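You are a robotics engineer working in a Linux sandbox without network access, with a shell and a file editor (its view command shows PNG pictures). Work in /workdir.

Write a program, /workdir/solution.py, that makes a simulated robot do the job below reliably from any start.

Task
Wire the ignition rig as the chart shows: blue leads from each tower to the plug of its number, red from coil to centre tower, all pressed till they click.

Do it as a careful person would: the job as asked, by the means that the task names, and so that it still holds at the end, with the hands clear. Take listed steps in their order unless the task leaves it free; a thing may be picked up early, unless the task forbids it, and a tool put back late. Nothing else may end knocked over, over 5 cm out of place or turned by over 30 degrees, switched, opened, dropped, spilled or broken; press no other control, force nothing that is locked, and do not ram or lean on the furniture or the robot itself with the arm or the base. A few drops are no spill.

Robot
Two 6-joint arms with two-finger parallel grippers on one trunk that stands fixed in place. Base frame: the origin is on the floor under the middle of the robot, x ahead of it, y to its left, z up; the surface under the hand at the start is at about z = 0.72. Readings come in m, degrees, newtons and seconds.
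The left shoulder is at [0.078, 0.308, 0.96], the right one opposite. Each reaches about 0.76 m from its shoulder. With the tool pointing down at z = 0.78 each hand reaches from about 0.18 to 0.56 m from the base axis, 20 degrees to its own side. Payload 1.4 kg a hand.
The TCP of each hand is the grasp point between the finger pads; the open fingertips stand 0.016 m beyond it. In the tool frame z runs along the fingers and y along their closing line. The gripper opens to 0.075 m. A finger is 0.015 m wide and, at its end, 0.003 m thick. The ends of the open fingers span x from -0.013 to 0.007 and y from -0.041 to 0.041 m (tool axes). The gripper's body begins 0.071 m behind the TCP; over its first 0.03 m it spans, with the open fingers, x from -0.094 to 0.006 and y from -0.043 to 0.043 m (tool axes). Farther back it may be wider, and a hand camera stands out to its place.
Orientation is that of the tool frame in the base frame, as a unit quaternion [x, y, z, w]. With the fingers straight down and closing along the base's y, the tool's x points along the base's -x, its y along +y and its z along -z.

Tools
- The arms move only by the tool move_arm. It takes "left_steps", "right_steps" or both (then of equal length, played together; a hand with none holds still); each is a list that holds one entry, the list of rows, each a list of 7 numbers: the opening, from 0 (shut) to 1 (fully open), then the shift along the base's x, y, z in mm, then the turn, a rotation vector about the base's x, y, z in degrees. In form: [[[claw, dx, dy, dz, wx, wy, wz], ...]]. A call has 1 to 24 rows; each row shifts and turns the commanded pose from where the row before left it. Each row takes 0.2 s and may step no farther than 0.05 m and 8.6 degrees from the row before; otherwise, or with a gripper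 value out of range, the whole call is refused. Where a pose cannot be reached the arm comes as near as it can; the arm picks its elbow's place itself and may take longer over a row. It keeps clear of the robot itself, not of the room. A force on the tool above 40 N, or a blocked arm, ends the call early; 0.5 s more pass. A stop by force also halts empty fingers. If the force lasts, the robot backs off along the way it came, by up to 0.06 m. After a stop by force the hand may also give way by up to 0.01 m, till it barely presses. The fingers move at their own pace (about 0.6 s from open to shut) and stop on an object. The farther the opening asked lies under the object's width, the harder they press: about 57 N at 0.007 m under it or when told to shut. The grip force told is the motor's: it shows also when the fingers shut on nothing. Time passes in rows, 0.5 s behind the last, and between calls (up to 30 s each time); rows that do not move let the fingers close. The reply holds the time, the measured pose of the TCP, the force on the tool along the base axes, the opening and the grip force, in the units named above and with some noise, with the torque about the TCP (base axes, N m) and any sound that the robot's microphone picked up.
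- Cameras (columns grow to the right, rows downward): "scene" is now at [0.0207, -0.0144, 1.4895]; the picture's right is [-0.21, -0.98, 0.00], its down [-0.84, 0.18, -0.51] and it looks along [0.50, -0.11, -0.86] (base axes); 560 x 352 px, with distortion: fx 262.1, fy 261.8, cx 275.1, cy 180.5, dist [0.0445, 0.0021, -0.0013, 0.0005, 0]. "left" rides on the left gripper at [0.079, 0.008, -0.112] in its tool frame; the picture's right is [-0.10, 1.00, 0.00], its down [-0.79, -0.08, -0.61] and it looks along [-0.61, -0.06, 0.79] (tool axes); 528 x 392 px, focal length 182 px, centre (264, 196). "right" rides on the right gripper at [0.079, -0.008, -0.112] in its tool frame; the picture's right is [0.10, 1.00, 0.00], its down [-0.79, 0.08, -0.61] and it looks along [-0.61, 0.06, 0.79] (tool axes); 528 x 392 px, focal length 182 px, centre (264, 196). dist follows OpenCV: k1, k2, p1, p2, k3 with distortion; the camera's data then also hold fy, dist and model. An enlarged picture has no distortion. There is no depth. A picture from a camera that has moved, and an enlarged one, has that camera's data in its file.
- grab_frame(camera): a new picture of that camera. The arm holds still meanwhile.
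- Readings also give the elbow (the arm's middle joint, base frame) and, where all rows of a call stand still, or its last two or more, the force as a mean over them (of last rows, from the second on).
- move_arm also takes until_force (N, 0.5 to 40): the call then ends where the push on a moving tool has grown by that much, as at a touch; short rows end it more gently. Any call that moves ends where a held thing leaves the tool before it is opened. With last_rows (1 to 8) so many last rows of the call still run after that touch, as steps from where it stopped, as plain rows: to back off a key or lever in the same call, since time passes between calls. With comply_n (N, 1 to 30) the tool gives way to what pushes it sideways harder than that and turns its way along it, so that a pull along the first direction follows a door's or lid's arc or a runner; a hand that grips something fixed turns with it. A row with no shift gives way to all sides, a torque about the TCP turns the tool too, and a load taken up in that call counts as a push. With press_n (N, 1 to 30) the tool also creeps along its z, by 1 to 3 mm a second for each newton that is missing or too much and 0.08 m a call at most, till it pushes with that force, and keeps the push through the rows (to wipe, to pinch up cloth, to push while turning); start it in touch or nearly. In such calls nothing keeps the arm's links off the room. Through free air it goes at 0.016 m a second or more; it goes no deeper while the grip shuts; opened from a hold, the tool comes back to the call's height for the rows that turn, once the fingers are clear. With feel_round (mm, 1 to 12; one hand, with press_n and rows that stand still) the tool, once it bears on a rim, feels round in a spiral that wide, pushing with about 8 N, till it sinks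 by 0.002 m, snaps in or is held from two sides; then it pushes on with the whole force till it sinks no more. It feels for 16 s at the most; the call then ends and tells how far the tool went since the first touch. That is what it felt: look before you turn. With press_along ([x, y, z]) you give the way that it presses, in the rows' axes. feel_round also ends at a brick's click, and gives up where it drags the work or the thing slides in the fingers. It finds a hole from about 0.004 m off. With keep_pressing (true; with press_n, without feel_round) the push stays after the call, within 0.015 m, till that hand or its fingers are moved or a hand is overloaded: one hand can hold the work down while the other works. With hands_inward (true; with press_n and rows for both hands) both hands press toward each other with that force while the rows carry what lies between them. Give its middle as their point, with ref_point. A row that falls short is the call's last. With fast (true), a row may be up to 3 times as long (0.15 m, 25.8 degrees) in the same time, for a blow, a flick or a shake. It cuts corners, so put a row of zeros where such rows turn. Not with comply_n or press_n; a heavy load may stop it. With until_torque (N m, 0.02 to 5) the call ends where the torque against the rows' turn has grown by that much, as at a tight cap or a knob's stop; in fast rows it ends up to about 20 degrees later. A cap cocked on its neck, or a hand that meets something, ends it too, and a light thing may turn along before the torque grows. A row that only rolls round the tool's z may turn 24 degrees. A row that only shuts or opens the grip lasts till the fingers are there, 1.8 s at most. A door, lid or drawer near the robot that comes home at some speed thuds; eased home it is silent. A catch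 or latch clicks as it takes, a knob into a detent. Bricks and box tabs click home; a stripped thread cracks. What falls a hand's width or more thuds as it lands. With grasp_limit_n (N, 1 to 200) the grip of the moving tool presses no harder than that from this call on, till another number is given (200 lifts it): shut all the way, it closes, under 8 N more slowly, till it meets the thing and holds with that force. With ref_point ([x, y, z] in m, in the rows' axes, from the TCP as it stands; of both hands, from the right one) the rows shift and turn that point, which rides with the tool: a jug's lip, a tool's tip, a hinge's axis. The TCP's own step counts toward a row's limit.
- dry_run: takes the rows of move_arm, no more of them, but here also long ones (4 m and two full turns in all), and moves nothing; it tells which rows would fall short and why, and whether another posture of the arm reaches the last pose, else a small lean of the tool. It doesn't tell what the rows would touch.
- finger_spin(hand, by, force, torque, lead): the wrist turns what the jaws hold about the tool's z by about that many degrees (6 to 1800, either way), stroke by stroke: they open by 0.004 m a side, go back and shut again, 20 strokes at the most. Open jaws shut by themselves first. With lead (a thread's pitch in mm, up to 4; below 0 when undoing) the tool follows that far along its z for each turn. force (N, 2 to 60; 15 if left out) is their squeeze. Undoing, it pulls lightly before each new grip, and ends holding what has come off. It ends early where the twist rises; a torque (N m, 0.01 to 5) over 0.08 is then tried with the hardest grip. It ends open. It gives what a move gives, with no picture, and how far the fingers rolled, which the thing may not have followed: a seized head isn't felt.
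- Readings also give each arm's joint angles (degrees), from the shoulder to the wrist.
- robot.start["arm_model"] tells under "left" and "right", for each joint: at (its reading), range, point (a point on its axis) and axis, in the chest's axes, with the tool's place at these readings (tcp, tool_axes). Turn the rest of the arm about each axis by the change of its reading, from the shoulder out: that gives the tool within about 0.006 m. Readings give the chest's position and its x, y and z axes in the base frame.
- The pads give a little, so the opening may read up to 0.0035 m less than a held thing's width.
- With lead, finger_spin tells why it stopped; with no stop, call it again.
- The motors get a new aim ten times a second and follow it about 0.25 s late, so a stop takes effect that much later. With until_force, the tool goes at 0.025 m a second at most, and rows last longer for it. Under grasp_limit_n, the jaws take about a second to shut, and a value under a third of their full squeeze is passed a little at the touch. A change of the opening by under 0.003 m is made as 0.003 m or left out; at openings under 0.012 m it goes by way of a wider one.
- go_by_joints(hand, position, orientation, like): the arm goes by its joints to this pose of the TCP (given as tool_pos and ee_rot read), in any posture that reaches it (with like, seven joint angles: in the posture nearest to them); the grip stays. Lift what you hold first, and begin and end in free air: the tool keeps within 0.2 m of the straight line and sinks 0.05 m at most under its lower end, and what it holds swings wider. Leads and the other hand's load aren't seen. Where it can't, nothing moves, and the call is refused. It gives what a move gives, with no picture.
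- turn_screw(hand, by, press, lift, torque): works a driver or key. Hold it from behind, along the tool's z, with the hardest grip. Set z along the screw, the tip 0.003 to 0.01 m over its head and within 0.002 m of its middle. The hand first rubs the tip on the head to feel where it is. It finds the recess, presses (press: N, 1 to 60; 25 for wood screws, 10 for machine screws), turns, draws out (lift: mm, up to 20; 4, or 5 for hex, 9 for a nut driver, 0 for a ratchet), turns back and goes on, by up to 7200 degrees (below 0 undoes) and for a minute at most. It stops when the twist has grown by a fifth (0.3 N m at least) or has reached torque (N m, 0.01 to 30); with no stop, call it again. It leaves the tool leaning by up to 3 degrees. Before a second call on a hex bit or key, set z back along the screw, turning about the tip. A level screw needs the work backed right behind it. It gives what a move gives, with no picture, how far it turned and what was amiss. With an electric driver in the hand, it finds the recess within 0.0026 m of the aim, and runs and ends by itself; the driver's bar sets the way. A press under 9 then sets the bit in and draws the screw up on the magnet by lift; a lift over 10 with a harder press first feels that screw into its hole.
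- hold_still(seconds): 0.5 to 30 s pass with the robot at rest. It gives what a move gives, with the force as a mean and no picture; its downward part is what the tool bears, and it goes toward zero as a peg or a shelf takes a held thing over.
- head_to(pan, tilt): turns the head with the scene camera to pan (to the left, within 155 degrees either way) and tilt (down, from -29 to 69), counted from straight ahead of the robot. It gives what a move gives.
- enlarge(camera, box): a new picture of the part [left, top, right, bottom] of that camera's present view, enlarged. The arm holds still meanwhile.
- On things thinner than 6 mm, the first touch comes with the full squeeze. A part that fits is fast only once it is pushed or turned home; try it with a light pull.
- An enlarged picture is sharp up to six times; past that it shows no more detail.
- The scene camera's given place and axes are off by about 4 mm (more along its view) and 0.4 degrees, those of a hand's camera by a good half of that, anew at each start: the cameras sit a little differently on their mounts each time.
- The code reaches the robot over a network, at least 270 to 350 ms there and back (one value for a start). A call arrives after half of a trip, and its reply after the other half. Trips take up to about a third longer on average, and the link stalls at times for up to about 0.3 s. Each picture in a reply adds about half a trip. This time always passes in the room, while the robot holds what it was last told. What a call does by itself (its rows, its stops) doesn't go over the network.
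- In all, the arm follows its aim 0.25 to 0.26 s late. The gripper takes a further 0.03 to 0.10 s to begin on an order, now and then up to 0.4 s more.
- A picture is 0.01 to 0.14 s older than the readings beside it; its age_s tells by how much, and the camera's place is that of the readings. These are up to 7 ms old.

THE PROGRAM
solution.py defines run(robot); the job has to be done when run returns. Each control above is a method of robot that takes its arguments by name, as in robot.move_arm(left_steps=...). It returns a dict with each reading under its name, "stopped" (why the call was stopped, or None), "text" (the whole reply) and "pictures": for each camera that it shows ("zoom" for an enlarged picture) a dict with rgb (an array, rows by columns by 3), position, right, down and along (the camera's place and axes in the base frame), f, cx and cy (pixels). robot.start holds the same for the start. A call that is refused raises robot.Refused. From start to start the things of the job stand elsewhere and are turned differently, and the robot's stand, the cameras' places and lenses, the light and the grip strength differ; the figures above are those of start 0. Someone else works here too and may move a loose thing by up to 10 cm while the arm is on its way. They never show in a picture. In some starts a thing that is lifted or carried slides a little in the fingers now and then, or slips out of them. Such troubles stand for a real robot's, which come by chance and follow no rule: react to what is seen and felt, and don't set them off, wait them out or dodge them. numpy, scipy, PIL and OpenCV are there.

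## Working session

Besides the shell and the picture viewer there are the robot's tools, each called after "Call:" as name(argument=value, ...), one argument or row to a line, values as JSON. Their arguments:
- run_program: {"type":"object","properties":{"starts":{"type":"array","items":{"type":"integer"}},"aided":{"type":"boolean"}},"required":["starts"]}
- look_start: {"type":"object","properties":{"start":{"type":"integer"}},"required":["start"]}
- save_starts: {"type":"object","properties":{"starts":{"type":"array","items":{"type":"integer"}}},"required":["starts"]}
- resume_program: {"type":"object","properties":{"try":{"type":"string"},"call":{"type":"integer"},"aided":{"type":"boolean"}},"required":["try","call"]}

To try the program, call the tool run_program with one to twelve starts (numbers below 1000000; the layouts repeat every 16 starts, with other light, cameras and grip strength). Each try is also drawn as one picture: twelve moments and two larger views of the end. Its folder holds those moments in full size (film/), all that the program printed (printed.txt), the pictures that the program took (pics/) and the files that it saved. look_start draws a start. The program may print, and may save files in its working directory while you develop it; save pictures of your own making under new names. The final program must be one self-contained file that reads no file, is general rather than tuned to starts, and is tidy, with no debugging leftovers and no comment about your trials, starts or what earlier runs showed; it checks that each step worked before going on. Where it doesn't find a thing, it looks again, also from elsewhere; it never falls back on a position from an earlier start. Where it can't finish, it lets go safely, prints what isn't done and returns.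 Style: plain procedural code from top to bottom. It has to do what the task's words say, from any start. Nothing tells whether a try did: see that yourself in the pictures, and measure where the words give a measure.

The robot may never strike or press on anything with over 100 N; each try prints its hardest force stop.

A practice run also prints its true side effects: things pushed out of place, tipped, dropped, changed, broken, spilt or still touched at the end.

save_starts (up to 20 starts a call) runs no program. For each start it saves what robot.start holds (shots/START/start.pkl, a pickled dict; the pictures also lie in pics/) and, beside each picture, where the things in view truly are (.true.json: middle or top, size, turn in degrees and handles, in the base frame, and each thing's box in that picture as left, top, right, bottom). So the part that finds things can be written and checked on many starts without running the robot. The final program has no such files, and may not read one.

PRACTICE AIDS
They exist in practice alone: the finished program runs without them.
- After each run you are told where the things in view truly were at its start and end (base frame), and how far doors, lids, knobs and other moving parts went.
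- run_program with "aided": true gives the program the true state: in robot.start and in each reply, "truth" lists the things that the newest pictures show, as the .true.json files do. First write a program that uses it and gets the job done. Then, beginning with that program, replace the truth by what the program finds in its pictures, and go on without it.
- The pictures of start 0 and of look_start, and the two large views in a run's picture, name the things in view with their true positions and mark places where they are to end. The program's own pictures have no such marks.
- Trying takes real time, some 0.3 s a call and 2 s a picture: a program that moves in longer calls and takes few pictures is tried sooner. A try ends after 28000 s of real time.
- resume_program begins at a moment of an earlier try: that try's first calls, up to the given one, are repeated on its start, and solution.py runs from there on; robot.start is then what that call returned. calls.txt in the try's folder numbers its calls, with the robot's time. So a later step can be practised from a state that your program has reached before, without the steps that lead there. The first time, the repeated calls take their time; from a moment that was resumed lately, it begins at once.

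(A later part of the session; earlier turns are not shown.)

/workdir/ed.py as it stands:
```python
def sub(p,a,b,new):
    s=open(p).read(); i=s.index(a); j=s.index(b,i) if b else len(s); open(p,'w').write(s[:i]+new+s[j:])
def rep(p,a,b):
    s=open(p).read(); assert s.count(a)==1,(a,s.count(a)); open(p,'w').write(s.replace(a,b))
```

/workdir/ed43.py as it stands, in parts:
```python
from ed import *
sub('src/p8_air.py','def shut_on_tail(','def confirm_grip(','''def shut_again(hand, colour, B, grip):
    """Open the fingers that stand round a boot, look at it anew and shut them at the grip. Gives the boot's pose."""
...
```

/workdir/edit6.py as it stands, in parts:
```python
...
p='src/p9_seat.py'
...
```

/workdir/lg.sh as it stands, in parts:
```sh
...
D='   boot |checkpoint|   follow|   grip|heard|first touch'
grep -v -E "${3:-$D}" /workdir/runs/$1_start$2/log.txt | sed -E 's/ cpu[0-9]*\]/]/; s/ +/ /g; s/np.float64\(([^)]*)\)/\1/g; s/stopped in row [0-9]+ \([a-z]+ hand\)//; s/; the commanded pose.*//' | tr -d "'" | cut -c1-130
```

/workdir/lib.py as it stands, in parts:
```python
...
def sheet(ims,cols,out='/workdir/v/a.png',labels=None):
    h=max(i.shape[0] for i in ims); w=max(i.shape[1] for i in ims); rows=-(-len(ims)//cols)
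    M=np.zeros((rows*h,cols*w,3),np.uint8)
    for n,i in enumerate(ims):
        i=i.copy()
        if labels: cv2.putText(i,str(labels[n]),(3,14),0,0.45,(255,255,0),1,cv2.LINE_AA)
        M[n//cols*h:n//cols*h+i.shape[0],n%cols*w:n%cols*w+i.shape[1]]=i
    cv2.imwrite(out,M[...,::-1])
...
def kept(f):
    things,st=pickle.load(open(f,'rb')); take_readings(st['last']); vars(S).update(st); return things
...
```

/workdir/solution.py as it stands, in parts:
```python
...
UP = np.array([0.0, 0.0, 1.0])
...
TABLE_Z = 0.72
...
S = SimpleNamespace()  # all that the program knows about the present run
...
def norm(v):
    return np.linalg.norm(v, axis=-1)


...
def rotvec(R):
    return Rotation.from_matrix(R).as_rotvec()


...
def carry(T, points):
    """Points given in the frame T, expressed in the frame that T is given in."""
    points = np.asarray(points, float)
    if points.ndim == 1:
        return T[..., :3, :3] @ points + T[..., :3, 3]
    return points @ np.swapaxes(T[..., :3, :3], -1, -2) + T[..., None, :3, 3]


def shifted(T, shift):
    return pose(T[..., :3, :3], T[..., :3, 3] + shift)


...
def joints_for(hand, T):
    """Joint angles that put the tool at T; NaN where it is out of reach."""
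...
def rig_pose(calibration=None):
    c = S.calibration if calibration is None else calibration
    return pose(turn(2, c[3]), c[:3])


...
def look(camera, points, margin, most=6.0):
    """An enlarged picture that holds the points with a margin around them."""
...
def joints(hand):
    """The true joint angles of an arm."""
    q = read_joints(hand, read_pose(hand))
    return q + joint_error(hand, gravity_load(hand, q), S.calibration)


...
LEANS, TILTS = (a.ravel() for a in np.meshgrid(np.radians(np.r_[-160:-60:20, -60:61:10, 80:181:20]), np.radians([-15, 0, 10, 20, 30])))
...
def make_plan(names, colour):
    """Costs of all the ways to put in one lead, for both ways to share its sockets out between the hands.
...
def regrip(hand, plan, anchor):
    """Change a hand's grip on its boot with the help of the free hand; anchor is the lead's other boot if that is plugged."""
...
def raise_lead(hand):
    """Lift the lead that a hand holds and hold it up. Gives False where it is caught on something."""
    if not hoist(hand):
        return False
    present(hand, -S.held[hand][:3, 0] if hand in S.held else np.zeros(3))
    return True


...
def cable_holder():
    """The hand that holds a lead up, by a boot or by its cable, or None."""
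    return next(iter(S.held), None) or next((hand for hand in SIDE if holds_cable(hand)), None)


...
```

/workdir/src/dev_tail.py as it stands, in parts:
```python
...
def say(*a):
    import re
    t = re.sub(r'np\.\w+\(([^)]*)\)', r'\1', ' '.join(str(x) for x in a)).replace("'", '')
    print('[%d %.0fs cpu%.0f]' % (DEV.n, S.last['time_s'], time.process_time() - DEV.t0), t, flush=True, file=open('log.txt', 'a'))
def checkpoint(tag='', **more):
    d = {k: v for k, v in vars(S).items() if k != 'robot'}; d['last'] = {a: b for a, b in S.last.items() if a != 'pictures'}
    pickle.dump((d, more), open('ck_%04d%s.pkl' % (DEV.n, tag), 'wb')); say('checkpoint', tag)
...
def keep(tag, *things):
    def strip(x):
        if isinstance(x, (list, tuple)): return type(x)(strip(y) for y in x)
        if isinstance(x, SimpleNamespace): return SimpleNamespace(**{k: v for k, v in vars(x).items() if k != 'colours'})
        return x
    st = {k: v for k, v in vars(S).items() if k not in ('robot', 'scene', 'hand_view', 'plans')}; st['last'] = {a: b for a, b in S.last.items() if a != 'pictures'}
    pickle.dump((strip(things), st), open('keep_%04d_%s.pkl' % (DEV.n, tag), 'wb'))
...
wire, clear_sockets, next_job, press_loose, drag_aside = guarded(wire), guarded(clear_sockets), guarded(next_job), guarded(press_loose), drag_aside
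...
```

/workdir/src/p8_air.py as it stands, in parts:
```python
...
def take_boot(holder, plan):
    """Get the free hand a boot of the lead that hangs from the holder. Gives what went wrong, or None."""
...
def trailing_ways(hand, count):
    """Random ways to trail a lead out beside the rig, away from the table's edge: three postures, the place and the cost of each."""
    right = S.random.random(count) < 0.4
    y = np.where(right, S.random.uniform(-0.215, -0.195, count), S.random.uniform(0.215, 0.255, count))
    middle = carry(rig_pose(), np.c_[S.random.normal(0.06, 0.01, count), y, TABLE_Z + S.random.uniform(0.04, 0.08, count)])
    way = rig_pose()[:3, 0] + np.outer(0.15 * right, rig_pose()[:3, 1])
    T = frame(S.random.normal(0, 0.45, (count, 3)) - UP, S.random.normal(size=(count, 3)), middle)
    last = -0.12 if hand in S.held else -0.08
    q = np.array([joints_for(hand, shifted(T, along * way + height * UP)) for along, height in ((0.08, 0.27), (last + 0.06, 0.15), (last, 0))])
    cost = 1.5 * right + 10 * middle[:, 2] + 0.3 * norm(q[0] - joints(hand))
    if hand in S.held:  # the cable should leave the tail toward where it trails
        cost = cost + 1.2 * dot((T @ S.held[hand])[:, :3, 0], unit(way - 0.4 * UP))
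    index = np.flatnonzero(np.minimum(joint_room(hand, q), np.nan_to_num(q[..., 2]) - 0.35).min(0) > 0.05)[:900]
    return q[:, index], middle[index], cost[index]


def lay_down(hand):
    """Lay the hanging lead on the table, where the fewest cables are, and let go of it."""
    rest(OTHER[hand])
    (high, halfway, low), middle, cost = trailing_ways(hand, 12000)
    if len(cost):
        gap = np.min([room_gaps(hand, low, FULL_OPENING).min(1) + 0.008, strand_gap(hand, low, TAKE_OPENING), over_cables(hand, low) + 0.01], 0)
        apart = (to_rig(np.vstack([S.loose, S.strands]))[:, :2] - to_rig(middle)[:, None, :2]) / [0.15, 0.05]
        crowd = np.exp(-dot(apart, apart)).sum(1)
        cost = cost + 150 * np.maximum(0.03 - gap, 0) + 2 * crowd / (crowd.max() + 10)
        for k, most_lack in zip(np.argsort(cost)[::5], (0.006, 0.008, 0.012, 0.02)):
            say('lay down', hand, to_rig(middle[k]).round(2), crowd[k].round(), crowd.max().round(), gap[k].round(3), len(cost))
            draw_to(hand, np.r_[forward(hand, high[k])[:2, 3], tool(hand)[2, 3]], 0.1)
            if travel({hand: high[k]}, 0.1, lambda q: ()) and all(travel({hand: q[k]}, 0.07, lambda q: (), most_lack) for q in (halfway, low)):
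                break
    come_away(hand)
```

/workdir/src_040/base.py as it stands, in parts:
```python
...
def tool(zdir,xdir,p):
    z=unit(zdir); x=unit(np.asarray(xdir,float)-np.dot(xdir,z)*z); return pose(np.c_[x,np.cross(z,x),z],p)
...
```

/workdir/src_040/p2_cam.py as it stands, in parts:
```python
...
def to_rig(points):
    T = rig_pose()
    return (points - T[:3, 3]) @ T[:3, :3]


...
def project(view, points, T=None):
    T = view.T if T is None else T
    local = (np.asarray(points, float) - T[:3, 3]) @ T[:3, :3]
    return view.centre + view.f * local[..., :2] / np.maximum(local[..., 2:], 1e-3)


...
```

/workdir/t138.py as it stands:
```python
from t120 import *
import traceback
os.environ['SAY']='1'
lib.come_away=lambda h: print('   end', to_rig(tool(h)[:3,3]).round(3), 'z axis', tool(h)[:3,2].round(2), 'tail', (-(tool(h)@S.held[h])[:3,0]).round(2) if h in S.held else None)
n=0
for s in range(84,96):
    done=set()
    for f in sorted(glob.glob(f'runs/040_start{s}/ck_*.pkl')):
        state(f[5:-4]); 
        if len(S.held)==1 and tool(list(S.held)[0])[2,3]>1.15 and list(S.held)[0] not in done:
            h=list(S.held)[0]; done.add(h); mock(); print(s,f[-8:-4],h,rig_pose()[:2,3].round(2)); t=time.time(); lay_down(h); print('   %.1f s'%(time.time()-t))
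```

```bash
cd /workdir; python3 - <<'E'
from ed import *
sub('src/p8_air.py','    last = -0.12 if hand in S.held else -0.08','    if hand in S.held:  # the cable should','''    first, last = 0.08 - 0.12 * S.random.random((count, 1)) ** 3, -0.12 + 0.1 * S.random.random((count, 1)) ** 2
    q = np.array([joints_for(hand, shifted(T, along * way + height * UP))
                  for along, height in ((first, 0.27), (0.3 * first + 0.7 * last, 0.15), (last, 0.0))])
    shortened = np.abs(last[:, 0] + (0.12 if hand in S.held else 0.08)) + 0.08 - first[:, 0]
    cost = 1.5 * right + 10 * middle[:, 2] + 0.3 * norm(q[0] - joints(hand)) + 12 * shortened
''')
rep('src/p8_air.py','> 0.05)[:900]\n    return q[:, index]','> 0.05)[:1500]\n    return q[:, index]')
rep('src/p8_air.py','trailing_ways(hand, 12000)','trailing_ways(hand, 30000)')
E
python3 t138.py 2>&1 | cut -c1-150 | head -32
cat > src/e22.py <<'E'
LIMIT = 1150
_choose_take = choose_take
def choose_take(holder, boots, points, grip_cost, guess_cost):
    grip_cost = np.where(np.abs(LEANS) > 1.35, 1.5 - 0.5 * np.abs(LEANS), 3 + grip_cost)
    return _choose_take(holder, boots, points, grip_cost, guess_cost)
_come_away = come_away
def come_away(hand):
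    v = look('scene', carry(rig_pose(), [[x, y, TABLE_Z] for x in (-0.2, 0.35) for y in (-0.45, 0.45)]), 0.0); keep('laid', v, hand)
    _come_away(hand)
def wire_all():
    while True:
        job = next_job(); say('JOB', job)
        if not job: continue
        plan = make_plan(*job); plan.barred = 0; holder = cable_holder()
        checkpoint(names=job[0])
        trouble = "lost" if not raise_lead(holder) else take_boot(holder, plan)
        say('take', trouble)
        if trouble == 'lost': come_away(holder); continue
        if S.held and abs(rotvec(S.held[cable_holder()][:3, :3])[0]) > 1.1: regrip(cable_holder(), plan, None)
        if cable_holder(): lay_down(cable_holder())
E
./mk.sh src/p[1-9]_*.py src/dev_tail.py src/e22.py; sed -i 's/cost = 1.5 \* right + /cost = -1.5 * right + /' solution.py; python3 chk.py
```

```text
84 0110 right [0.4  0.21]
lay down right [ 0.05 -0.2   0.79] 82.0 84.0 0.029 59
   end [-0.05  -0.213  0.789] z axis [ 0.75  0.55 -0.36] tail [0.56 0.36 0.75]
   0.1 s
84 1110 left [0.4  0.21]
lay down left [0.07 0.22 0.77] 0.0 81.0 0.031 1500
   end [0.031 0.216 0.772] z axis [ 0.46 -0.33 -0.82] tail [ 0.04  0.63 -0.78]
   0.2 s
85 0107 left [ 0.43 -0.08]
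lay down left [0.06 0.24 0.78] 103.0 126.0 0.03 1500
   end [-0.05   0.237  0.784] z axis [ 0.48 -0.5  -0.72] tail [0.71 0.71 0.02]
   0.2 s
85 0307 right [ 0.43 -0.08]
lay down right [ 0.05 -0.2   0.77] 38.0 89.0 0.031 1497
   end [-0.069 -0.22   0.768] z axis [ 0.55  0.3  -0.78] tail [0.83 0.31 0.46]
   0.2 s
86 0126 left [ 0.47 -0.18]
lay down left [0.07 0.22 0.78] 132.0 194.0 0.03 763
   end [-0.044  0.217  0.776] z axis [ 0.67 -0.22 -0.71] tail [0.93 0.37 0.05]
   0.1 s
86 0338 right [ 0.47 -0.18]
lay down right [ 0.07 -0.21  0.76] 50.0 133.0 0.032 1205
   end [-0.053 -0.228  0.763] z axis [ 0.71  0.18 -0.68] tail [0.87 0.42 0.27]
   0.2 s
87 0115 left [ 0.47 -0.13]
lay down left [0.07 0.22 0.77] 195.0 224.0 0.04 1069
   end [-0.044  0.224  0.773] z axis [ 0.61 -0.45 -0.66] tail [ 0.86 -0.36  0.36]
   0.2 s
87 0296 right [ 0.47 -0.13]
lay down right [0.04 0.25 0.77] 187.0 218.0 0.038 1114
   end [-0.07   0.247  0.774] z axis [ 0.89  0.28 -0.37] tail [0.54 0.04 0.84]
   0.2 s
unused local last in call
unused globals ['_', 'os', 'restore', 'savelog', 'sys']
S unset set() S unread set()
```

Call:
run_program(
  starts=[84,85,86,87,88,89,90,91,92,93,94,95],
)

```text
start 84: the program ran to its end; ended at 1153 s after 564 calls; force stops 0; side effects: blue lead is still touched; picture: runs/041_start84/film.png
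truly, at the start (base frame, m): blue ignition lead middle [0.286, 0.362, 0.736]; black boot middle [0.238, 0.328, 0.728], turned 99.0 degrees; black boot middle [0.324, 0.452, 0.728], turned -143.0 degrees; blue ignition lead middle [0.456, 0.395, 0.752]; black boot middle [0.347, 0.394, 0.728], turned 42.0 degrees; black boot middle [0.442, 0.382, 0.732], turned 32.0 degrees; blue ignition lead middle [0.256, 0.479, 0.727]; black boot middle [0.19, 0.334, 0.73], turned -44.0 degrees; black boot middle [0.316, 0.621, 0.735], turned -23.0 degrees; blue ignition lead middle [0.613, 0.167, 0.725]; black boot middle [0.53, 0.028, 0.729], turned 121.0 degrees; black boot middle [0.65, 0.277, 0.728], turned -23.0 degrees; blue ignition lead middle [0.581, 0.093, 0.726]; black boot middle [0.551, -0.015, 0.728], turned -168.0 degrees; black boot middle [0.617, 0.225, 0.729], turned -120.0 degrees; blue ignition lead middle [0.675, 0.017, 0.718]
truly, at the end (base frame, m): blue ignition lead middle [0.54, 0.042, 0.764]; black boot middle [0.517, -0.02, 0.739], turned -76.0 degrees; black boot middle [0.582, 0.105, 0.748], turned -10.0 degrees; blue ignition lead middle [0.568, 0.088, 0.753]; black boot middle [0.529, 0.073, 0.743], turned -121.0 degrees; black boot middle [0.586, 0.008, 0.739], turned 116.0 degrees; blue ignition lead middle [0.256, 0.479, 0.727]; black boot middle [0.19, 0.334, 0.73], turned -44.0 degrees; black boot middle [0.316, 0.621, 0.735], turned -23.0 degrees; blue ignition lead middle [0.612, 0.166, 0.725]; black boot middle [0.527, 0.029, 0.729], turned 82.0 degrees; black boot middle [0.65, 0.277, 0.728], turned -23.0 degrees; blue ignition lead middle [0.583, 0.094, 0.725]; black boot middle [0.55, -0.014, 0.727], turned -173.0 degrees;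 black boot middle [0.618, 0.226, 0.729], turned -113.0 degrees; blue ignition lead middle [0.512, 0.121, 1.205]
plugged 0 time 1152 calls 564

start 85: the program ran to its end; ended at 1153 s after 506 calls; force stops 0; side effects: blue lead b is still touched; blue lead is still touched; picture: runs/041_start85/film.png
truly, at the start (base frame, m): blue ignition lead middle [0.487, 0.116, 0.731]; black boot middle [0.4, 0.11, 0.731], turned -59.0 degrees; black boot middle [0.563, 0.138, 0.727], turned -66.0 degrees; blue ignition lead middle [0.442, 0.215, 0.738]; black boot middle [0.399, 0.155, 0.728], turned 167.0 degrees; black boot middle [0.55, 0.188, 0.728], turned 103.0 degrees; blue ignition lead middle [0.552, 0.24, 0.724]; black boot middle [0.384, 0.237, 0.728], turned -38.0 degrees; black boot middle [0.686, 0.276, 0.727], turned -101.0 degrees; blue ignition lead middle [0.601, -0.274, 0.725]; black boot middle [0.592, -0.146, 0.728], turned -18.0 degrees; black boot middle [0.612, -0.396, 0.728], turned 173.0 degrees; blue ignition lead middle [0.485, -0.301, 0.731]; black boot middle [0.39, -0.261, 0.73], turned 135.0 degrees; black boot middle [0.632, -0.307, 0.746], turned 92.0 degrees; blue ignition lead middle [0.454, -0.296, 0.731]
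truly, at the end (base frame, m): blue ignition lead middle [0.487, 0.108, 0.731]; black boot middle [0.399, 0.096, 0.728], turned -114.0 degrees; black boot middle [0.563, 0.137, 0.728], turned -63.0 degrees; blue ignition lead middle [0.441, 0.216, 0.735]; black boot middle [0.395, 0.157, 0.728], turned 151.0 degrees; black boot middle [0.55, 0.188, 0.728], turned 111.0 degrees; blue ignition lead middle [0.552, 0.24, 0.724]; black boot middle [0.384, 0.237, 0.728], turned -38.0 degrees; black boot middle [0.686, 0.276, 0.727], turned -101.0 degrees; blue ignition lead middle [0.601, -0.274, 0.725]; black boot middle [0.592, -0.146, 0.728], turned -18.0 degrees; black boot middle [0.612, -0.396, 0.728], turned 173.0 degrees; blue ignition lead middle [0.428, 0.143, 0.783]; black boot middle [0.447, 0.196, 0.74], turned -72.0 degrees; black boot middle [0.416, 0.08, 0.74], turned 128.0 degrees; blue ignition lead middle [0.445, 0.007, 1.146]
plugged 0 time 1152 calls 506

start 86: the program ran to its end; ended at 1153 s after 565 calls; force stops 3, the hardest at 47 N; side effects: none; picture: runs/041_start86/film.png
truly, at the start (base frame, m): blue ignition lead middle [0.558, 0.054, 0.73]; black boot middle [0.455, 0.026, 0.728], turned 131.0 degrees; black boot middle [0.602, 0.051, 0.728], turned 89.0 degrees; blue ignition lead middle [0.64, 0.103, 0.739]; black boot middle [0.486, 0.076, 0.732], turned -65.0 degrees; black boot middle [0.758, 0.175, 0.73], turned 123.0 degrees; blue ignition lead middle [0.585, 0.104, 0.735]; black boot middle [0.451, 0.101, 0.728], turned 90.0 degrees; black boot middle [0.728, 0.09, 0.729], turned 14.0 degrees; blue ignition lead middle [0.539, -0.439, 0.742]; black boot middle [0.484, -0.443, 0.727], turned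 -142.0 degrees; black boot middle [0.604, -0.384, 0.727], turned -38.0 degrees; blue ignition lead middle [0.626, -0.376, 0.739]; black boot middle [0.466, -0.393, 0.728], turned -28.0 degrees; black boot middle [0.734, -0.384, 0.728], turned 56.0 degrees; blue ignition lead middle [0.649, -0.441, 0.732]
truly, at the end (base frame, m): blue ignition lead middle [0.56, 0.057, 0.732]; black boot middle [0.455, 0.037, 0.73], turned -102.0 degrees; black boot middle [0.602, 0.051, 0.728], turned 86.0 degrees; blue ignition lead middle [0.64, 0.103, 0.738]; black boot middle [0.485, 0.077, 0.731], turned -65.0 degrees; black boot middle [0.758, 0.175, 0.73], turned 123.0 degrees; blue ignition lead middle [0.585, 0.103, 0.735]; black boot middle [0.451, 0.101, 0.729], turned 92.0 degrees; black boot middle [0.728, 0.09, 0.729], turned 12.0 degrees; blue ignition lead middle [0.458, -0.43, 0.749]; black boot middle [0.43, -0.413, 0.729], turned 155.0 degrees; black boot middle [0.518, -0.421, 0.733], turned 34.0 degrees; blue ignition lead middle [0.456, 0.249, 0.745]; black boot middle [0.398, 0.209, 0.742], turned 118.0 degrees; black boot middle [0.452, 0.204, 0.76], turned -15.0 degrees; blue ignition lead middle [0.653, -0.442, 0.732]
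plugged 0 time 1153 calls 565

start 87: the program ran to its end; ended at 1153 s after 539 calls; force stops 0; side effects: none; picture: runs/041_start87/film.png
truly, at the start (base frame, m): blue ignition lead middle [0.576, 0.05, 0.737]; black boot middle [0.46, 0.062, 0.728], turned 83.0 degrees; black boot middle [0.615, 0.093, 0.727], turned -31.0 degrees; blue ignition lead middle [0.625, 0.091, 0.736]; black boot middle [0.462, 0.102, 0.728], turned -63.0 degrees; black boot middle [0.736, 0.104, 0.73], turned 161.0 degrees; blue ignition lead middle [0.614, 0.15, 0.744]; black boot middle [0.453, 0.158, 0.74], turned -82.0 degrees; black boot middle [0.724, 0.173, 0.73], turned 100.0 degrees; blue ignition lead middle [0.56, -0.311, 0.725]; black boot middle [0.441, -0.352, 0.728], turned 100.0 degrees; black boot middle [0.702, -0.269, 0.728], turned -129.0 degrees; blue ignition lead middle [0.441, -0.382, 0.748]; black boot middle [0.293, -0.322, 0.72], turned 121.0 degrees; black boot middle [0.549, -0.442, 0.737], turned 114.0 degrees; blue ignition lead middle [0.616, -0.386, 0.736]
truly, at the end (base frame, m): blue ignition lead middle [0.576, 0.047, 0.736]; black boot middle [0.459, 0.063, 0.729], turned -99.0 degrees; black boot middle [0.615, 0.092, 0.728], turned -59.0 degrees; blue ignition lead middle [0.625, 0.09, 0.735]; black boot middle [0.463, 0.102, 0.727], turned -63.0 degrees; black boot middle [0.736, 0.104, 0.73], turned 161.0 degrees; blue ignition lead middle [0.615, 0.15, 0.742]; black boot middle [0.454, 0.156, 0.739], turned -80.0 degrees; black boot middle [0.724, 0.173, 0.73], turned 101.0 degrees; blue ignition lead middle [0.471, 0.061, 0.745]; black boot middle [0.558, 0.097, 0.73], turned 142.0 degrees; black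 boot middle [0.375, 0.099, 0.76], turned 143.0 degrees; blue ignition lead middle [0.512, 0.192, 0.749]; black boot middle [0.504, 0.075, 0.729], turned -16.0 degrees; black boot middle [0.432, 0.243, 0.742], turned 2.0 degrees; blue ignition lead middle [0.53, 0.066, 0.74]
plugged 0 time 1153 calls 539

start 88: the program ran to its end; ended at 1153 s after 544 calls; force stops 0; side effects: none; picture: runs/041_start88/film.png
truly, at the start (base frame, m): blue ignition lead middle [0.477, 0.15, 0.736]; black boot middle [0.399, 0.115, 0.728], turned 168.0 degrees; black boot middle [0.557, 0.152, 0.728], turned 57.0 degrees; blue ignition lead middle [0.573, 0.189, 0.736]; black boot middle [0.413, 0.162, 0.728], turned 11.0 degrees; black boot middle [0.686, 0.164, 0.728], turned -145.0 degrees; blue ignition lead middle [0.535, 0.196, 0.738]; black boot middle [0.396, 0.157, 0.736], turned 4.0 degrees; black boot middle [0.663, 0.24, 0.73], turned 116.0 degrees; blue ignition lead middle [0.541, -0.295, 0.75]; black boot middle [0.454, -0.351, 0.728], turned -16.0 degrees; black boot middle [0.556, -0.273, 0.727], turned 12.0 degrees; blue ignition lead middle [0.554, -0.308, 0.736]; black boot middle [0.439, -0.302, 0.731], turned 114.0 degrees; black boot middle [0.695, -0.321, 0.735], turned 38.0 degrees; blue ignition lead middle [0.495, -0.38, 0.723]
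truly, at the end (base frame, m): blue ignition lead middle [0.475, 0.151, 0.734]; black boot middle [0.397, 0.111, 0.728], turned 131.0 degrees; black boot middle [0.556, 0.155, 0.729], turned 97.0 degrees; blue ignition lead middle [0.592, 0.199, 0.737]; black boot middle [0.434, 0.176, 0.728], turned 16.0 degrees; black boot middle [0.693, 0.162, 0.727], turned 19.0 degrees; blue ignition lead middle [0.479, -0.305, 0.742]; black boot middle [0.611, -0.277, 0.731], turned -160.0 degrees; black boot middle [0.352, -0.315, 0.734], turned -67.0 degrees; blue ignition lead middle [0.444, 0.111, 0.753]; black boot middle [0.466, 0.181, 0.74], turned -57.0 degrees; black boot middle [0.46, 0.119, 0.737], turned -101.0 degrees; blue ignition lead middle [0.377, 0.634, 0.733]; black boot middle [0.379, 0.517, 0.741], turned -26.0 degrees; black boot middle [0.349, 0.755, 0.74], turned 79.0 degrees; blue ignition lead middle [0.309, 0.115, 0.722]
plugged 0 time 1153 calls 544

start 89: the program ran to its end; ended at 1151 s after 508 calls; force stops 0; side effects: none; picture: runs/041_start89/film.png
truly, at the start (base frame, m): blue ignition lead middle [0.554, 0.066, 0.746]; black boot middle [0.548, 0.212, 0.736], turned -166.0 degrees; black boot middle [0.587, 0.04, 0.733], turned -79.0 degrees; blue ignition lead middle [0.574, 0.177, 0.733]; black boot middle [0.414, 0.201, 0.727], turned -69.0 degrees; black boot middle [0.689, 0.203, 0.728], turned 109.0 degrees; blue ignition lead middle [0.488, 0.25, 0.727]; black boot middle [0.383, 0.286, 0.728], turned 121.0 degrees; black boot middle [0.561, 0.276, 0.728], turned 44.0 degrees; blue ignition lead middle [0.509, -0.249, 0.754]; black boot middle [0.398, -0.249, 0.728], turned 51.0 degrees;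 black boot middle [0.553, -0.234, 0.728], turned -123.0 degrees; blue ignition lead middle [0.469, -0.254, 0.735]; black boot middle [0.388, -0.293, 0.728], turned 133.0 degrees; black boot middle [0.595, -0.194, 0.728], turned 153.0 degrees; blue ignition lead middle [0.591, -0.265, 0.736]
truly, at the end (base frame, m): blue ignition lead middle [0.442, -0.223, 0.753]; black boot middle [0.35, -0.252, 0.735], turned -37.0 degrees; black boot middle [0.435, -0.233, 0.729], turned -112.0 degrees; blue ignition lead middle [0.578, 0.186, 0.733]; black boot middle [0.426, 0.237, 0.727], turned -81.0 degrees; black boot middle [0.692, 0.199, 0.728], turned -69.0 degrees; blue ignition lead middle [0.57, 0.109, 0.734]; black boot middle [0.47, 0.18, 0.732], turned 57.0 degrees; black boot middle [0.603, 0.034, 0.728], turned 131.0 degrees; blue ignition lead middle [0.511, -0.247, 0.752]; black boot middle [0.399, -0.249, 0.727], turned 49.0 degrees; black boot middle [0.554, -0.235, 0.729], turned -141.0 degrees; blue ignition lead middle [0.469, -0.25, 0.735]; black boot middle [0.383, -0.283, 0.728], turned 125.0 degrees; black boot middle [0.596, -0.194, 0.728], turned 153.0 degrees; blue ignition lead middle [0.591, -0.265, 0.736]
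plugged 0 time 1151 calls 508

start 90: the program ran to its end; ended at 1151 s after 495 calls; force stops 0; side effects: blue lead is still touched; picture: runs/041_start90/film.png
truly, at the start (base frame, m): blue ignition lead middle [0.32, -0.003, 0.752]; black boot middle [0.249, -0.127, 0.735], turned -156.0 degrees; black boot middle [0.381, 0.104, 0.728], turned -37.0 degrees; blue ignition lead middle [0.505, 0.118, 0.738]; black boot middle [0.358, 0.11, 0.728], turned -155.0 degrees; black boot middle [0.629, 0.096, 0.728], turned -149.0 degrees; blue ignition lead middle [0.457, -0.029, 0.754]; black boot middle [0.37, 0.051, 0.735], turned -142.0 degrees; black boot middle [0.566, -0.105, 0.728], turned -133.0 degrees; blue ignition lead middle [0.535, -0.311, 0.741]; black boot middle [0.493, -0.417, 0.728], turned 149.0 degrees; black boot middle [0.586, -0.18, 0.729], turned 103.0 degrees; blue ignition lead middle [0.492, -0.342, 0.743]; black boot middle [0.373, -0.406, 0.736], turned -104.0 degrees; black boot middle [0.606, -0.252, 0.728], turned -106.0 degrees; blue ignition lead middle [0.499, -0.355, 0.743]
truly, at the end (base frame, m): blue ignition lead middle [0.452, -0.437, 0.709]; black boot middle [0.45, -0.525, 0.611], turned -78.0 degrees; black boot middle [0.469, -0.321, 0.729], turned -106.0 degrees; blue ignition lead middle [0.507, 0.118, 0.737]; black boot middle [0.358, 0.112, 0.728], turned -102.0 degrees; black boot middle [0.633, 0.095, 0.728], turned -151.0 degrees; blue ignition lead middle [0.376, -0.386, 0.737]; black boot middle [0.451, -0.407, 0.752], turned -100.0 degrees; black boot middle [0.368, -0.298, 0.738], turned 142.0 degrees; blue ignition lead middle [0.407, -0.003, 1.212]; black boot middle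 [0.313, 0.011, 1.215], turned 133.0 degrees; black boot middle [0.478, 0.003, 1.121], turned 15.0 degrees; blue ignition lead middle [0.482, -0.325, 0.734]; black boot middle [0.356, -0.368, 0.736], turned -106.0 degrees; black boot middle [0.606, -0.252, 0.727], turned -110.0 degrees; blue ignition lead middle [0.5, -0.35, 0.741]
plugged 0 time 1150 calls 495

start 91: the program ran to its end; ended at 1152 s after 523 calls; force stops 0; side effects: none; picture: runs/041_start91/film.png
truly, at the start (base frame, m): blue ignition lead middle [0.692, -0.141, 0.726]; black boot middle [0.672, -0.261, 0.733], turned 16.0 degrees; black boot middle [0.615, -0.067, 0.729], turned -163.0 degrees; blue ignition lead middle [0.467, 0.172, 0.733]; black boot middle [0.375, 0.209, 0.729], turned -105.0 degrees; black boot middle [0.559, 0.173, 0.728], turned -99.0 degrees; blue ignition lead middle [0.589, 0.181, 0.743]; black boot middle [0.427, 0.164, 0.74], turned -75.0 degrees; black boot middle [0.711, 0.223, 0.729], turned 86.0 degrees; blue ignition lead middle [0.439, -0.334, 0.747]; black boot middle [0.43, -0.34, 0.727], turned -177.0 degrees; blue ignition lead middle [0.305, -0.222, 0.755]; black boot middle [0.287, -0.236, 0.728], turned 67.0 degrees; black boot middle [0.393, -0.249, 0.738], turned 126.0 degrees; blue ignition lead middle [0.55, -0.382, 0.725]; black boot middle [0.417, -0.403, 0.728], turned 67.0 degrees
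truly, at the end (base frame, m): blue ignition lead middle [0.682, -0.145, 0.726]; black boot middle [0.608, -0.062, 0.729], turned -144.0 degrees; blue ignition lead middle [0.473, 0.124, 0.728]; black boot middle [0.421, 0.177, 0.731], turned -57.0 degrees; black boot middle [0.551, 0.046, 0.742], turned -155.0 degrees; blue ignition lead middle [0.525, 0.138, 0.737]; black boot middle [0.685, 0.16, 0.732], turned 134.0 degrees; black boot middle [0.406, 0.082, 0.735], turned 101.0 degrees; blue ignition lead middle [0.597, 0.06, 0.757]; black boot middle [0.604, 0.061, 0.728], turned -50.0 degrees; black boot middle [0.508, 0.092, 0.733], turned 140.0 degrees; blue ignition lead middle [0.55, 0.176, 0.741]; black boot middle [0.571, 0.151, 0.734], turned 134.0 degrees; black boot middle [0.625, 0.14, 0.747], turned 119.0 degrees; blue ignition lead middle [0.481, 0.209, 0.748]; black boot middle [0.61, 0.173, 0.754], turned -113.0 degrees
plugged 0 time 1151 calls 523

start 92: the program ran to its end; ended at 1152 s after 522 calls; force stops 0; side effects: blue lead is still touched; picture: runs/041_start92/film.png
truly, at the start (base frame, m): blue ignition lead middle [0.437, -0.049, 0.736]; black boot middle [0.279, -0.036, 0.731], turned 101.0 degrees; black boot middle [0.6, -0.038, 0.73], turned 83.0 degrees; blue ignition lead middle [0.569, -0.081, 0.765]; black boot middle [0.579, 0.042, 0.736], turned -14.0 degrees; black boot middle [0.634, -0.125, 0.728], turned -9.0 degrees; blue ignition lead middle [0.571, 0.231, 0.728]; black boot middle [0.413, 0.2, 0.728], turned 12.0 degrees; blue ignition lead middle [0.499, -0.3, 0.749]; black boot middle [0.451, -0.252, 0.73], turned -89.0 degrees; black boot middle [0.49, -0.395, 0.729], turned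 -91.0 degrees; blue ignition lead middle [0.554, -0.342, 0.734]; black boot middle [0.438, -0.404, 0.729], turned -124.0 degrees; black boot middle [0.688, -0.376, 0.729], turned -14.0 degrees; blue ignition lead middle [0.555, -0.379, 0.73]; black boot middle [0.414, -0.331, 0.728], turned -30.0 degrees
truly, at the end (base frame, m): blue ignition lead middle [0.562, 0.115, 1.005]; black boot middle [0.515, 0.074, 0.914], turned -139.0 degrees; black boot middle [0.6, 0.177, 0.946], turned 49.0 degrees; blue ignition lead middle [0.556, 0.179, 0.881]; black boot middle [0.632, 0.186, 0.949], turned -90.0 degrees; black boot middle [0.579, 0.175, 0.888], turned 126.0 degrees; blue ignition lead middle [0.571, 0.231, 0.728]; black boot middle [0.413, 0.2, 0.728], turned 12.0 degrees; black boot middle [0.686, 0.205, 0.728], turned 67.0 degrees; blue ignition lead middle [0.466, 0.145, 0.742]; black boot middle [0.441, 0.098, 0.733], turned -167.0 degrees; black boot middle [0.529, 0.088, 0.729], turned 4.0 degrees; blue ignition lead middle [0.554, -0.342, 0.735]; black boot middle [0.438, -0.404, 0.729], turned -124.0 degrees; black boot middle [0.688, -0.376, 0.729], turned -14.0 degrees; blue ignition lead middle [0.555, -0.379, 0.729]
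plugged 0 time 1151 calls 522

start 93: the program ran to its end; ended at 1151 s after 547 calls; force stops 0; side effects: blue lead b is still touched; picture: runs/041_start93/film.png
truly, at the start (base frame, m): blue ignition lead middle [0.27, 0.013, 0.739]; black boot middle [0.284, -0.043, 0.727], turned 162.0 degrees; black boot middle [0.377, 0.111, 0.738], turned 150.0 degrees; blue ignition lead middle [0.507, 0.117, 0.731]; black boot middle [0.403, 0.059, 0.728], turned -175.0 degrees; black boot middle [0.562, 0.138, 0.729], turned 51.0 degrees; blue ignition lead middle [0.578, 0.131, 0.737]; black boot middle [0.413, 0.141, 0.728], turned 125.0 degrees; black boot middle [0.69, 0.146, 0.728], turned -44.0 degrees; blue ignition lead middle [0.493, -0.317, 0.726]; black boot middle [0.433, -0.385, 0.728], turned 97.0 degrees; black boot middle [0.578, -0.37, 0.728], turned -128.0 degrees; blue ignition lead middle [0.355, -0.248, 0.763]; black boot middle [0.279, -0.129, 0.74], turned 29.0 degrees; black boot middle [0.348, -0.366, 0.736], turned -29.0 degrees; blue ignition lead middle [0.419, -0.407, 0.725]
truly, at the end (base frame, m): blue ignition lead middle [0.417, -0.47, 0.681]; black boot middle [0.424, -0.469, 0.591], turned -51.0 degrees; black boot middle [0.496, -0.364, 0.734], turned 178.0 degrees; blue ignition lead middle [0.51, 0.118, 0.731]; black boot middle [0.412, 0.055, 0.729], turned -168.0 degrees; black boot middle [0.563, 0.138, 0.729], turned 45.0 degrees; blue ignition lead middle [0.579, 0.131, 0.735]; black boot middle [0.414, 0.141, 0.728], turned -50.0 degrees; black boot middle [0.69, 0.145, 0.727], turned -50.0 degrees; blue ignition lead middle [0.431, 0.154, 0.739]; black boot middle [0.373, 0.205,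 0.729], turned -165.0 degrees; black boot middle [0.367, 0.059, 0.731], turned 174.0 degrees; blue ignition lead middle [0.478, 0.153, 0.745]; black boot middle [0.382, 0.096, 0.742], turned 89.0 degrees; black boot middle [0.553, 0.106, 0.734], turned 39.0 degrees; blue ignition lead middle [0.448, 0.016, 1.142]
plugged 0 time 1150 calls 547

start 94: the program ran to its end; ended at 1158 s after 553 calls; force stops 0; side effects: blue lead is still touched; picture: runs/041_start94/film.png
truly, at the start (base frame, m): blue ignition lead middle [0.46, 0.132, 0.726]; black boot middle [0.364, 0.116, 0.728], turned 126.0 degrees; black boot middle [0.514, 0.146, 0.728], turned -14.0 degrees; blue ignition lead middle [0.505, 0.169, 0.74]; black boot middle [0.459, 0.083, 0.734], turned 168.0 degrees; black boot middle [0.562, 0.099, 0.745], turned 41.0 degrees; blue ignition lead middle [0.593, 0.04, 0.731]; black boot middle [0.548, 0.044, 0.729], turned -109.0 degrees; black boot middle [0.578, -0.05, 0.728], turned 131.0 degrees; blue ignition lead middle [0.386, -0.396, 0.724]; black boot middle [0.52, -0.406, 0.728], turned -131.0 degrees; black boot middle [0.297, -0.342, 0.741], turned 34.0 degrees; blue ignition lead middle [0.567, -0.273, 0.749]; black boot middle [0.495, -0.25, 0.73], turned -91.0 degrees; black boot middle [0.657, -0.393, 0.729], turned -53.0 degrees; blue ignition lead middle [0.506, -0.285, 0.737]
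truly, at the end (base frame, m): blue ignition lead middle [0.46, 0.131, 0.726]; black boot middle [0.364, 0.116, 0.729], turned 125.0 degrees; black boot middle [0.515, 0.144, 0.728], turned -14.0 degrees; blue ignition lead middle [0.505, 0.169, 0.739]; black boot middle [0.458, 0.083, 0.734], turned 156.0 degrees; black boot middle [0.559, 0.098, 0.74], turned 38.0 degrees; blue ignition lead middle [0.446, -0.01, 1.189]; black boot middle [0.451, -0.023, 1.156], turned 77.0 degrees; black boot middle [0.365, 0.029, 1.147], turned 80.0 degrees; blue ignition lead middle [0.45, 0.163, 0.736]; black boot middle [0.315, 0.158, 0.73], turned -38.0 degrees; black boot middle [0.548, 0.208, 0.73], turned 91.0 degrees; blue ignition lead middle [0.425, 0.135, 0.779]; black boot middle [0.462, 0.173, 0.739], turned 77.0 degrees; black boot middle [0.305, 0.142, 0.746], turned 25.0 degrees; blue ignition lead middle [0.528, -0.314, 0.735]
plugged 0 time 1158 calls 553

start 95: the program ran to its end; ended at 1151 s after 511 calls; force stops 0; side effects: blue lead is still touched; picture: runs/041_start95/film.png
truly, at the start (base frame, m): blue ignition lead middle [0.517, 0.076, 0.746]; black boot middle [0.405, 0.088, 0.729], turned 171.0 degrees; black boot middle [0.583, 0.037, 0.73], turned 34.0 degrees; blue ignition lead middle [0.663, 0.126, 0.742]; black boot middle [0.513, 0.085, 0.732], turned 105.0 degrees; black boot middle [0.719, 0.183, 0.727], turned -43.0 degrees; blue ignition lead middle [0.535, 0.234, 0.724]; black boot middle [0.404, 0.203, 0.728], turned 90.0 degrees; black boot middle [0.682, 0.204, 0.727], turned 79.0 degrees; blue ignition lead middle [0.299, -0.248, 0.742]; black boot middle [0.294, -0.126, 0.732], turned -157.0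 degrees; black boot middle [0.356, -0.353, 0.738], turned -160.0 degrees; blue ignition lead middle [0.543, -0.286, 0.735]; black boot middle [0.419, -0.314, 0.728], turned 93.0 degrees; black boot middle [0.665, -0.251, 0.73], turned 74.0 degrees; blue ignition lead middle [0.498, -0.38, 0.73]
truly, at the end (base frame, m): blue ignition lead middle [0.581, 0.235, 0.751]; black boot middle [0.543, 0.309, 0.737], turned 144.0 degrees; black boot middle [0.542, 0.182, 0.73], turned -80.0 degrees; blue ignition lead middle [0.507, 0.11, 0.746]; black boot middle [0.581, 0.212, 0.742], turned -29.0 degrees; black boot middle [0.49, 0.12, 0.74], turned -87.0 degrees; blue ignition lead middle [0.536, 0.235, 0.724]; black boot middle [0.405, 0.205, 0.728], turned 81.0 degrees; black boot middle [0.682, 0.204, 0.727], turned 78.0 degrees; blue ignition lead middle [0.445, 0.134, 0.738]; black boot middle [0.35, 0.193, 0.735], turned -79.0 degrees; black boot middle [0.55, 0.152, 0.736], turned -89.0 degrees; blue ignition lead middle [0.543, -0.286, 0.735]; black boot middle [0.419, -0.314, 0.728], turned 93.0 degrees; black boot middle [0.665, -0.251, 0.73], turned 74.0 degrees; blue ignition lead middle [0.484, -0.044, 1.195]
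plugged 0 time 1150 calls 511
```

```bash
cd /workdir; for s in $(seq 84 95); do echo "== $s"; grep -E "lay down|thud|\] regrip|closed|\] take [Nnlt]|air stop|CRASH|leant|clings|\] pick " runs/041_start$s/log.txt | sed -E 's/^\[([0-9]+) [0-9]+s cpu[0-9]*\]/@\1/; s/ +/ /g; s/regrip ([lr])[a-z]* False cost ([0-9.]+) \[ ?([-0-9]+)[^]]*\] \[[^]]*\] \[[^]]* ([-0-9.]+) ?\]/RG\1 \2 l\3 z\4/; s/@[0-9]+ closed 0?/c/; s/@[0-9]+ regripped \[ ?([-0-9]+)[^]]*\] [0-9.]*/->\1/; s/lay down ([lr])[a-z]* \[ ?[0-9.]+ ([-0-9.]+)[^]]*\].*/LAY\1 \2/; s/@[0-9]+ clings 4 \[\]//; s/pick ([lr])[a-z]* ([br])[a-z]* [-0-9.]+ .*/P\1\2/; s/@[0-9]+ take None//' | cut -c1-60 | tr '\n' ' '; echo; done
```

```text
== 84
@60 Plb c.0102  @111 RGr 2.3 l179 z-0.1 c.0048 @131 {heard: thud, thud} c.0 c.0 c.0 @159 LAYl -0.2  @188 Plb c.0112  @243 RGr 2.6 l169 z-0.1 c.0195 c.0157 c.0147 ->175 @283 LAYr -0.21 @300 clings 4 [0.04] @313 Prb c.0102  @363 RGl 2.1 l-80 z-0.1 ->-86 @375 LAYl -0.2  @418 Plb c.0106  @466 RGr 2.3 l-117 z-0.6 c.0058 c.0096 ->-45 @502 LAYr -0.21  @534 Plb 
== 85
@55 Prb @94 take tangled @95 LAYr -0.2  @126 Prb c.0109  @173 RGl 2.3 l-79 z-0.1 c.0061 c.0099 ->16 @220 LAYl 0.22  @251 Prb c.0102  @297 RGl 3.4 l-145 z-0.3 c.0 c.0163 c.0147 ->-144 @333 LAYl 0.23 @350 clings 4 [0.05] @363 Plb @388 take tangled @389 LAYl 0.23  @419 Plb c.0109  @470 RGr 2.1 l-102 z-0.8 c.0 c.0061 c.0102 
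== 86
@62 Prb c.0108  @103 RGl 1.7 l112 z-0.6 c.0059 c.0048 c.011 ->49 @146 LAYl 0.24 @163 clings 4 [0.06 0.04 0. ] @176 Plb c.0112  @225 RGr 2.0 l-160 z-0.3 ->-159 @236 LAYr -0.2 @253 clings 4 [0.07 0.1 0.07 0.15 0. ]  @274 Prb c.011  @325 RGl 1.7 l76 z-0.6 c.0059 c.0099 ->60 @358 LAYl 0.22 @376 clings 4 [0.07 0.04] @384 clings 4 [0.31 0.06] @392 clings 4 [0.28] @394 {heard: thud, thud}  @417 Prb c.0103  @465 RGl 2.8 l-80 z-0.1 c.0066 @492 air stop [ 3. -6. 2.] [ 1. 6. -7.] c.0 @505 air stop [-0. -8. 3.] [ 3. 8. -3.] c.0 @524 air stop [ 2. -10. 2.] [ 0. 4. -9.] c.0 @536 LAYr -0.2 @554 clings 4 [0.07 0.04] 
== 87
@63 Prb c.0112  @124 RGl 2.2 l120 z-0.6 c.0061 c.0103 ->29 @169 LAYl 0.22  @199 Prb c.0112  @246 RGl 2.2 l-75 z-0.1 ->-81 @264 LAYl 0.23  @294 Prb c.0099  @340 RGl 2.8 l-103 z-0.1 c.0065 c.0097 ->-42 @377 LAYl 0.22  @420 Prb c.0103  @477 RGl 0.9 l83 z-0.8 c.0063 c.0095 ->37 @514 LAYl 0.23 @530 clings 4 [0.1]  
== 88
@54 Prb c.0112  @106 RGl 1.8 l101 z-0.6 c.0059 c.0118 ->36 @147 LAYl 0.22  @191 Prb c.0104  @240 RGl 2.5 l-100 z-0.1 c.0056 @264 {heard: thud} @265 LAYr -0.2 @281 clings 4 [0.12 0.04 0.04 0.02]  @313 Prb c.0109  @358 RGl 2.0 l-79 z-0.1 c.016 c.0059 c.0104 ->31 @402 LAYl 0.22 @419 clings 4 [0.05 0.07]  @439 Plb c.0101  @483 RGr 1.1 l-82 z-0.8 c.0062 c.0101 ->-11 @514 LAYr -0.2 @530 clings 4 [0.04] @543 Plb 
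== 89
@70 Plb c.0109  @119 RGr 2.0 l-161 z-0.1 ->-161 @129 LAYr -0.2 @145 clings 4 [0.04] @158 Prb c.011  @206 RGl 1.8 l78 z-0.3 @208 LAYl 0.25 @227 clings 4 [0.02] @250 Plb c.0098  @300 RGr 3.0 l-179 z-0.1 c.006 c.0098 ->-8 @333 LAYr -0.2  @375 Plr @392 {heard: thud} c.0101  @425 RGr 2.3 l-176 z-0.3 c.0154 c.006 c.0106 ->-31 @465 LAYr -0.2  
== 90
@62 Plb @90 take tangled @91 LAYl 0.22  @133 Prb c.0102  @181 RGl 2.0 l-79 z-0.1 c.0061 c.0099 ->-78 @211 LAYl 0.22  @239 Plb @252 {heard: thud} c.0099  @286 RGr 1.6 l-80 z-0.8 c.0061 c.0095 ->-25 @317 LAYr -0.2  @347 Prb @374 take tangled @376 LAYr -0.2  @415 Prb @441 take tangled @442 LAYr -0.2  @471 Prb 
== 91
@67 Prb c.0113 @113 {heard: thud}  @116 RGl 2.3 l-159 z-0.3 c.006 c.0101 ->42 @148 LAYl 0.22 @165 clings 4 [0.04 0.05] @179 Prb c.0106  @229 RGl 2.6 l-78 z-0.1 c.006 c.0108 ->21 @268 LAYl 0.22  @299 Plb @341 take tangled @342 LAYl 0.22  @382 Prb c.0101  @426 RGl 1.5 l78 z-0.8 c.006 c.0101 ->41 @457 LAYl 0.25  @497 Prb @509 pick missed @520 Prb 
== 92
@62 Plb c.0107  @113 RGr 2.7 l139 z-0.3 c.006 c.01 ->121 @148 LAYr -0.2  @180 Prb c.0111  @226 RGl 2.4 l159 z-0.3 ->160 @236 LAYl 0.22  @268 Prb c.0104  @320 RGl 1.7 l-80 z-0.1 ->-82 @333 LAYl 0.25  @363 Prb c.01  @414 RGl 2.8 l180 z-0.1 c.006 c.0094 ->40 @448 LAYl 0.24  @490 Plb @519 take tangled @520 LAYl 0.22 
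== 93
@60 Prb c.0104  @102 RGl 3.2 l-178 z-0.1 @104 LAYl 0.23  @133 Prb c.0241 c.0101  @195 RGl 2.7 l-83 z-0.1 ->-87 @213 LAYl 0.22 @230 clings 4 [0.05 0.04] @244 Plb c.0101  @297 RGr 2.2 l137 z-0.1 c.0062 c.0101 ->11 @333 LAYr -0.21 @344 clings 1 [0. 0. 0. 0. 0. 0. 0. 0. 0. 0. 0. 0. 0. 0. 0.  @356 Prb c.0101  @407 RGl 1.7 l135 z-0.6 c.0059 c.0101 ->42 @442 LAYl 0.22  @483 Plb c.0104  @535 RGr 1.5 l-80 z-0.6 
== 94
@72 Prb c.0104  @119 RGl 2.1 l138 z-0.3 c.006 c.0172 c.0179 c.018 c.0 @198 LAYr -0.21  @227 Prb c.0107  @276 LAYl 0.23 @293 clings 4 [0. 0. 0.07 0.05] @307 Prb c.0109  @358 RGl 2.2 l120 z-0.8 c.006 c.0105 ->46 @392 LAYl 0.22  @424 Plb c.0109  @472 RGr 1.9 l99 z-0.1 c.006 c.0104 ->10 @500 LAYr -0.21  @531 Prb 
== 95
@63 Prb c.0112  @109 RGl 2.3 l124 z-0.6 c.0 c.0061 c.0102 ->30 @150 LAYl 0.25  @179 Prb c.0106  @222 RGl 1.7 l139 z-0.6 c.0061 c.0099 ->42 @254 LAYl 0.24 @270 clings 4 [0.04] @283 Plb @310 take tangled @311 LAYl 0.25 @327 clings 4 [0. 0.07 0.04]  @347 Prb @353 pick missed @365 Prb c.0102  @411 RGl 2.7 l-97 z-0.3 c.0061 c.0096 ->38 @444 LAYl 0.24  @475 Plb 
```

```bash
cd /workdir; cat > t139.py <<'E'
from lib import *
ims=[];lab=[]
r=sys.argv[1]
for s in sys.argv[2:]:
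    ps=sorted(glob.glob(f'runs/{r}_start{s}/keep_*_patch.pkl'))
    for f in sorted(glob.glob(f'runs/{r}_start{s}/keep_*_laid.pkl')):
        n=int(f.split('keep_')[1][:4]); v,h=kept(f)
        nx=[p for p in ps if int(p.split('keep_')[1][:4])>n][:1]
        y=to_rig(tool(h)[:3,3])[1]
        for w,t in [(v,'held' if h in S.held else 'cable')]+[(kept(p)[0],'after') for p in nx]+[(v,'')]*(not nx):
            c=project(w,carry(rig_pose(),[[x,np.sign(y)*yy,.72] for x in(-.19,.32) for yy in (.08,.47)]))
            lo,hi=c.min(0),c.max(0); k=260/max(hi-lo); M=np.array([[k,0,130-k*(lo[0]+hi[0])/2],[0,k,130-k*(lo[1]+hi[1])/2]])
            ims.append(cv2.warpAffine(w.rgb,M,(260,260),flags=cv2.INTER_AREA)); lab.append(f'{s}:{n} {h[0]} {t}')
sheet(ims,8,labels=lab)
E
python3 t139.py 041 84 85 86 87 88 89
```

```text
(no output)
```

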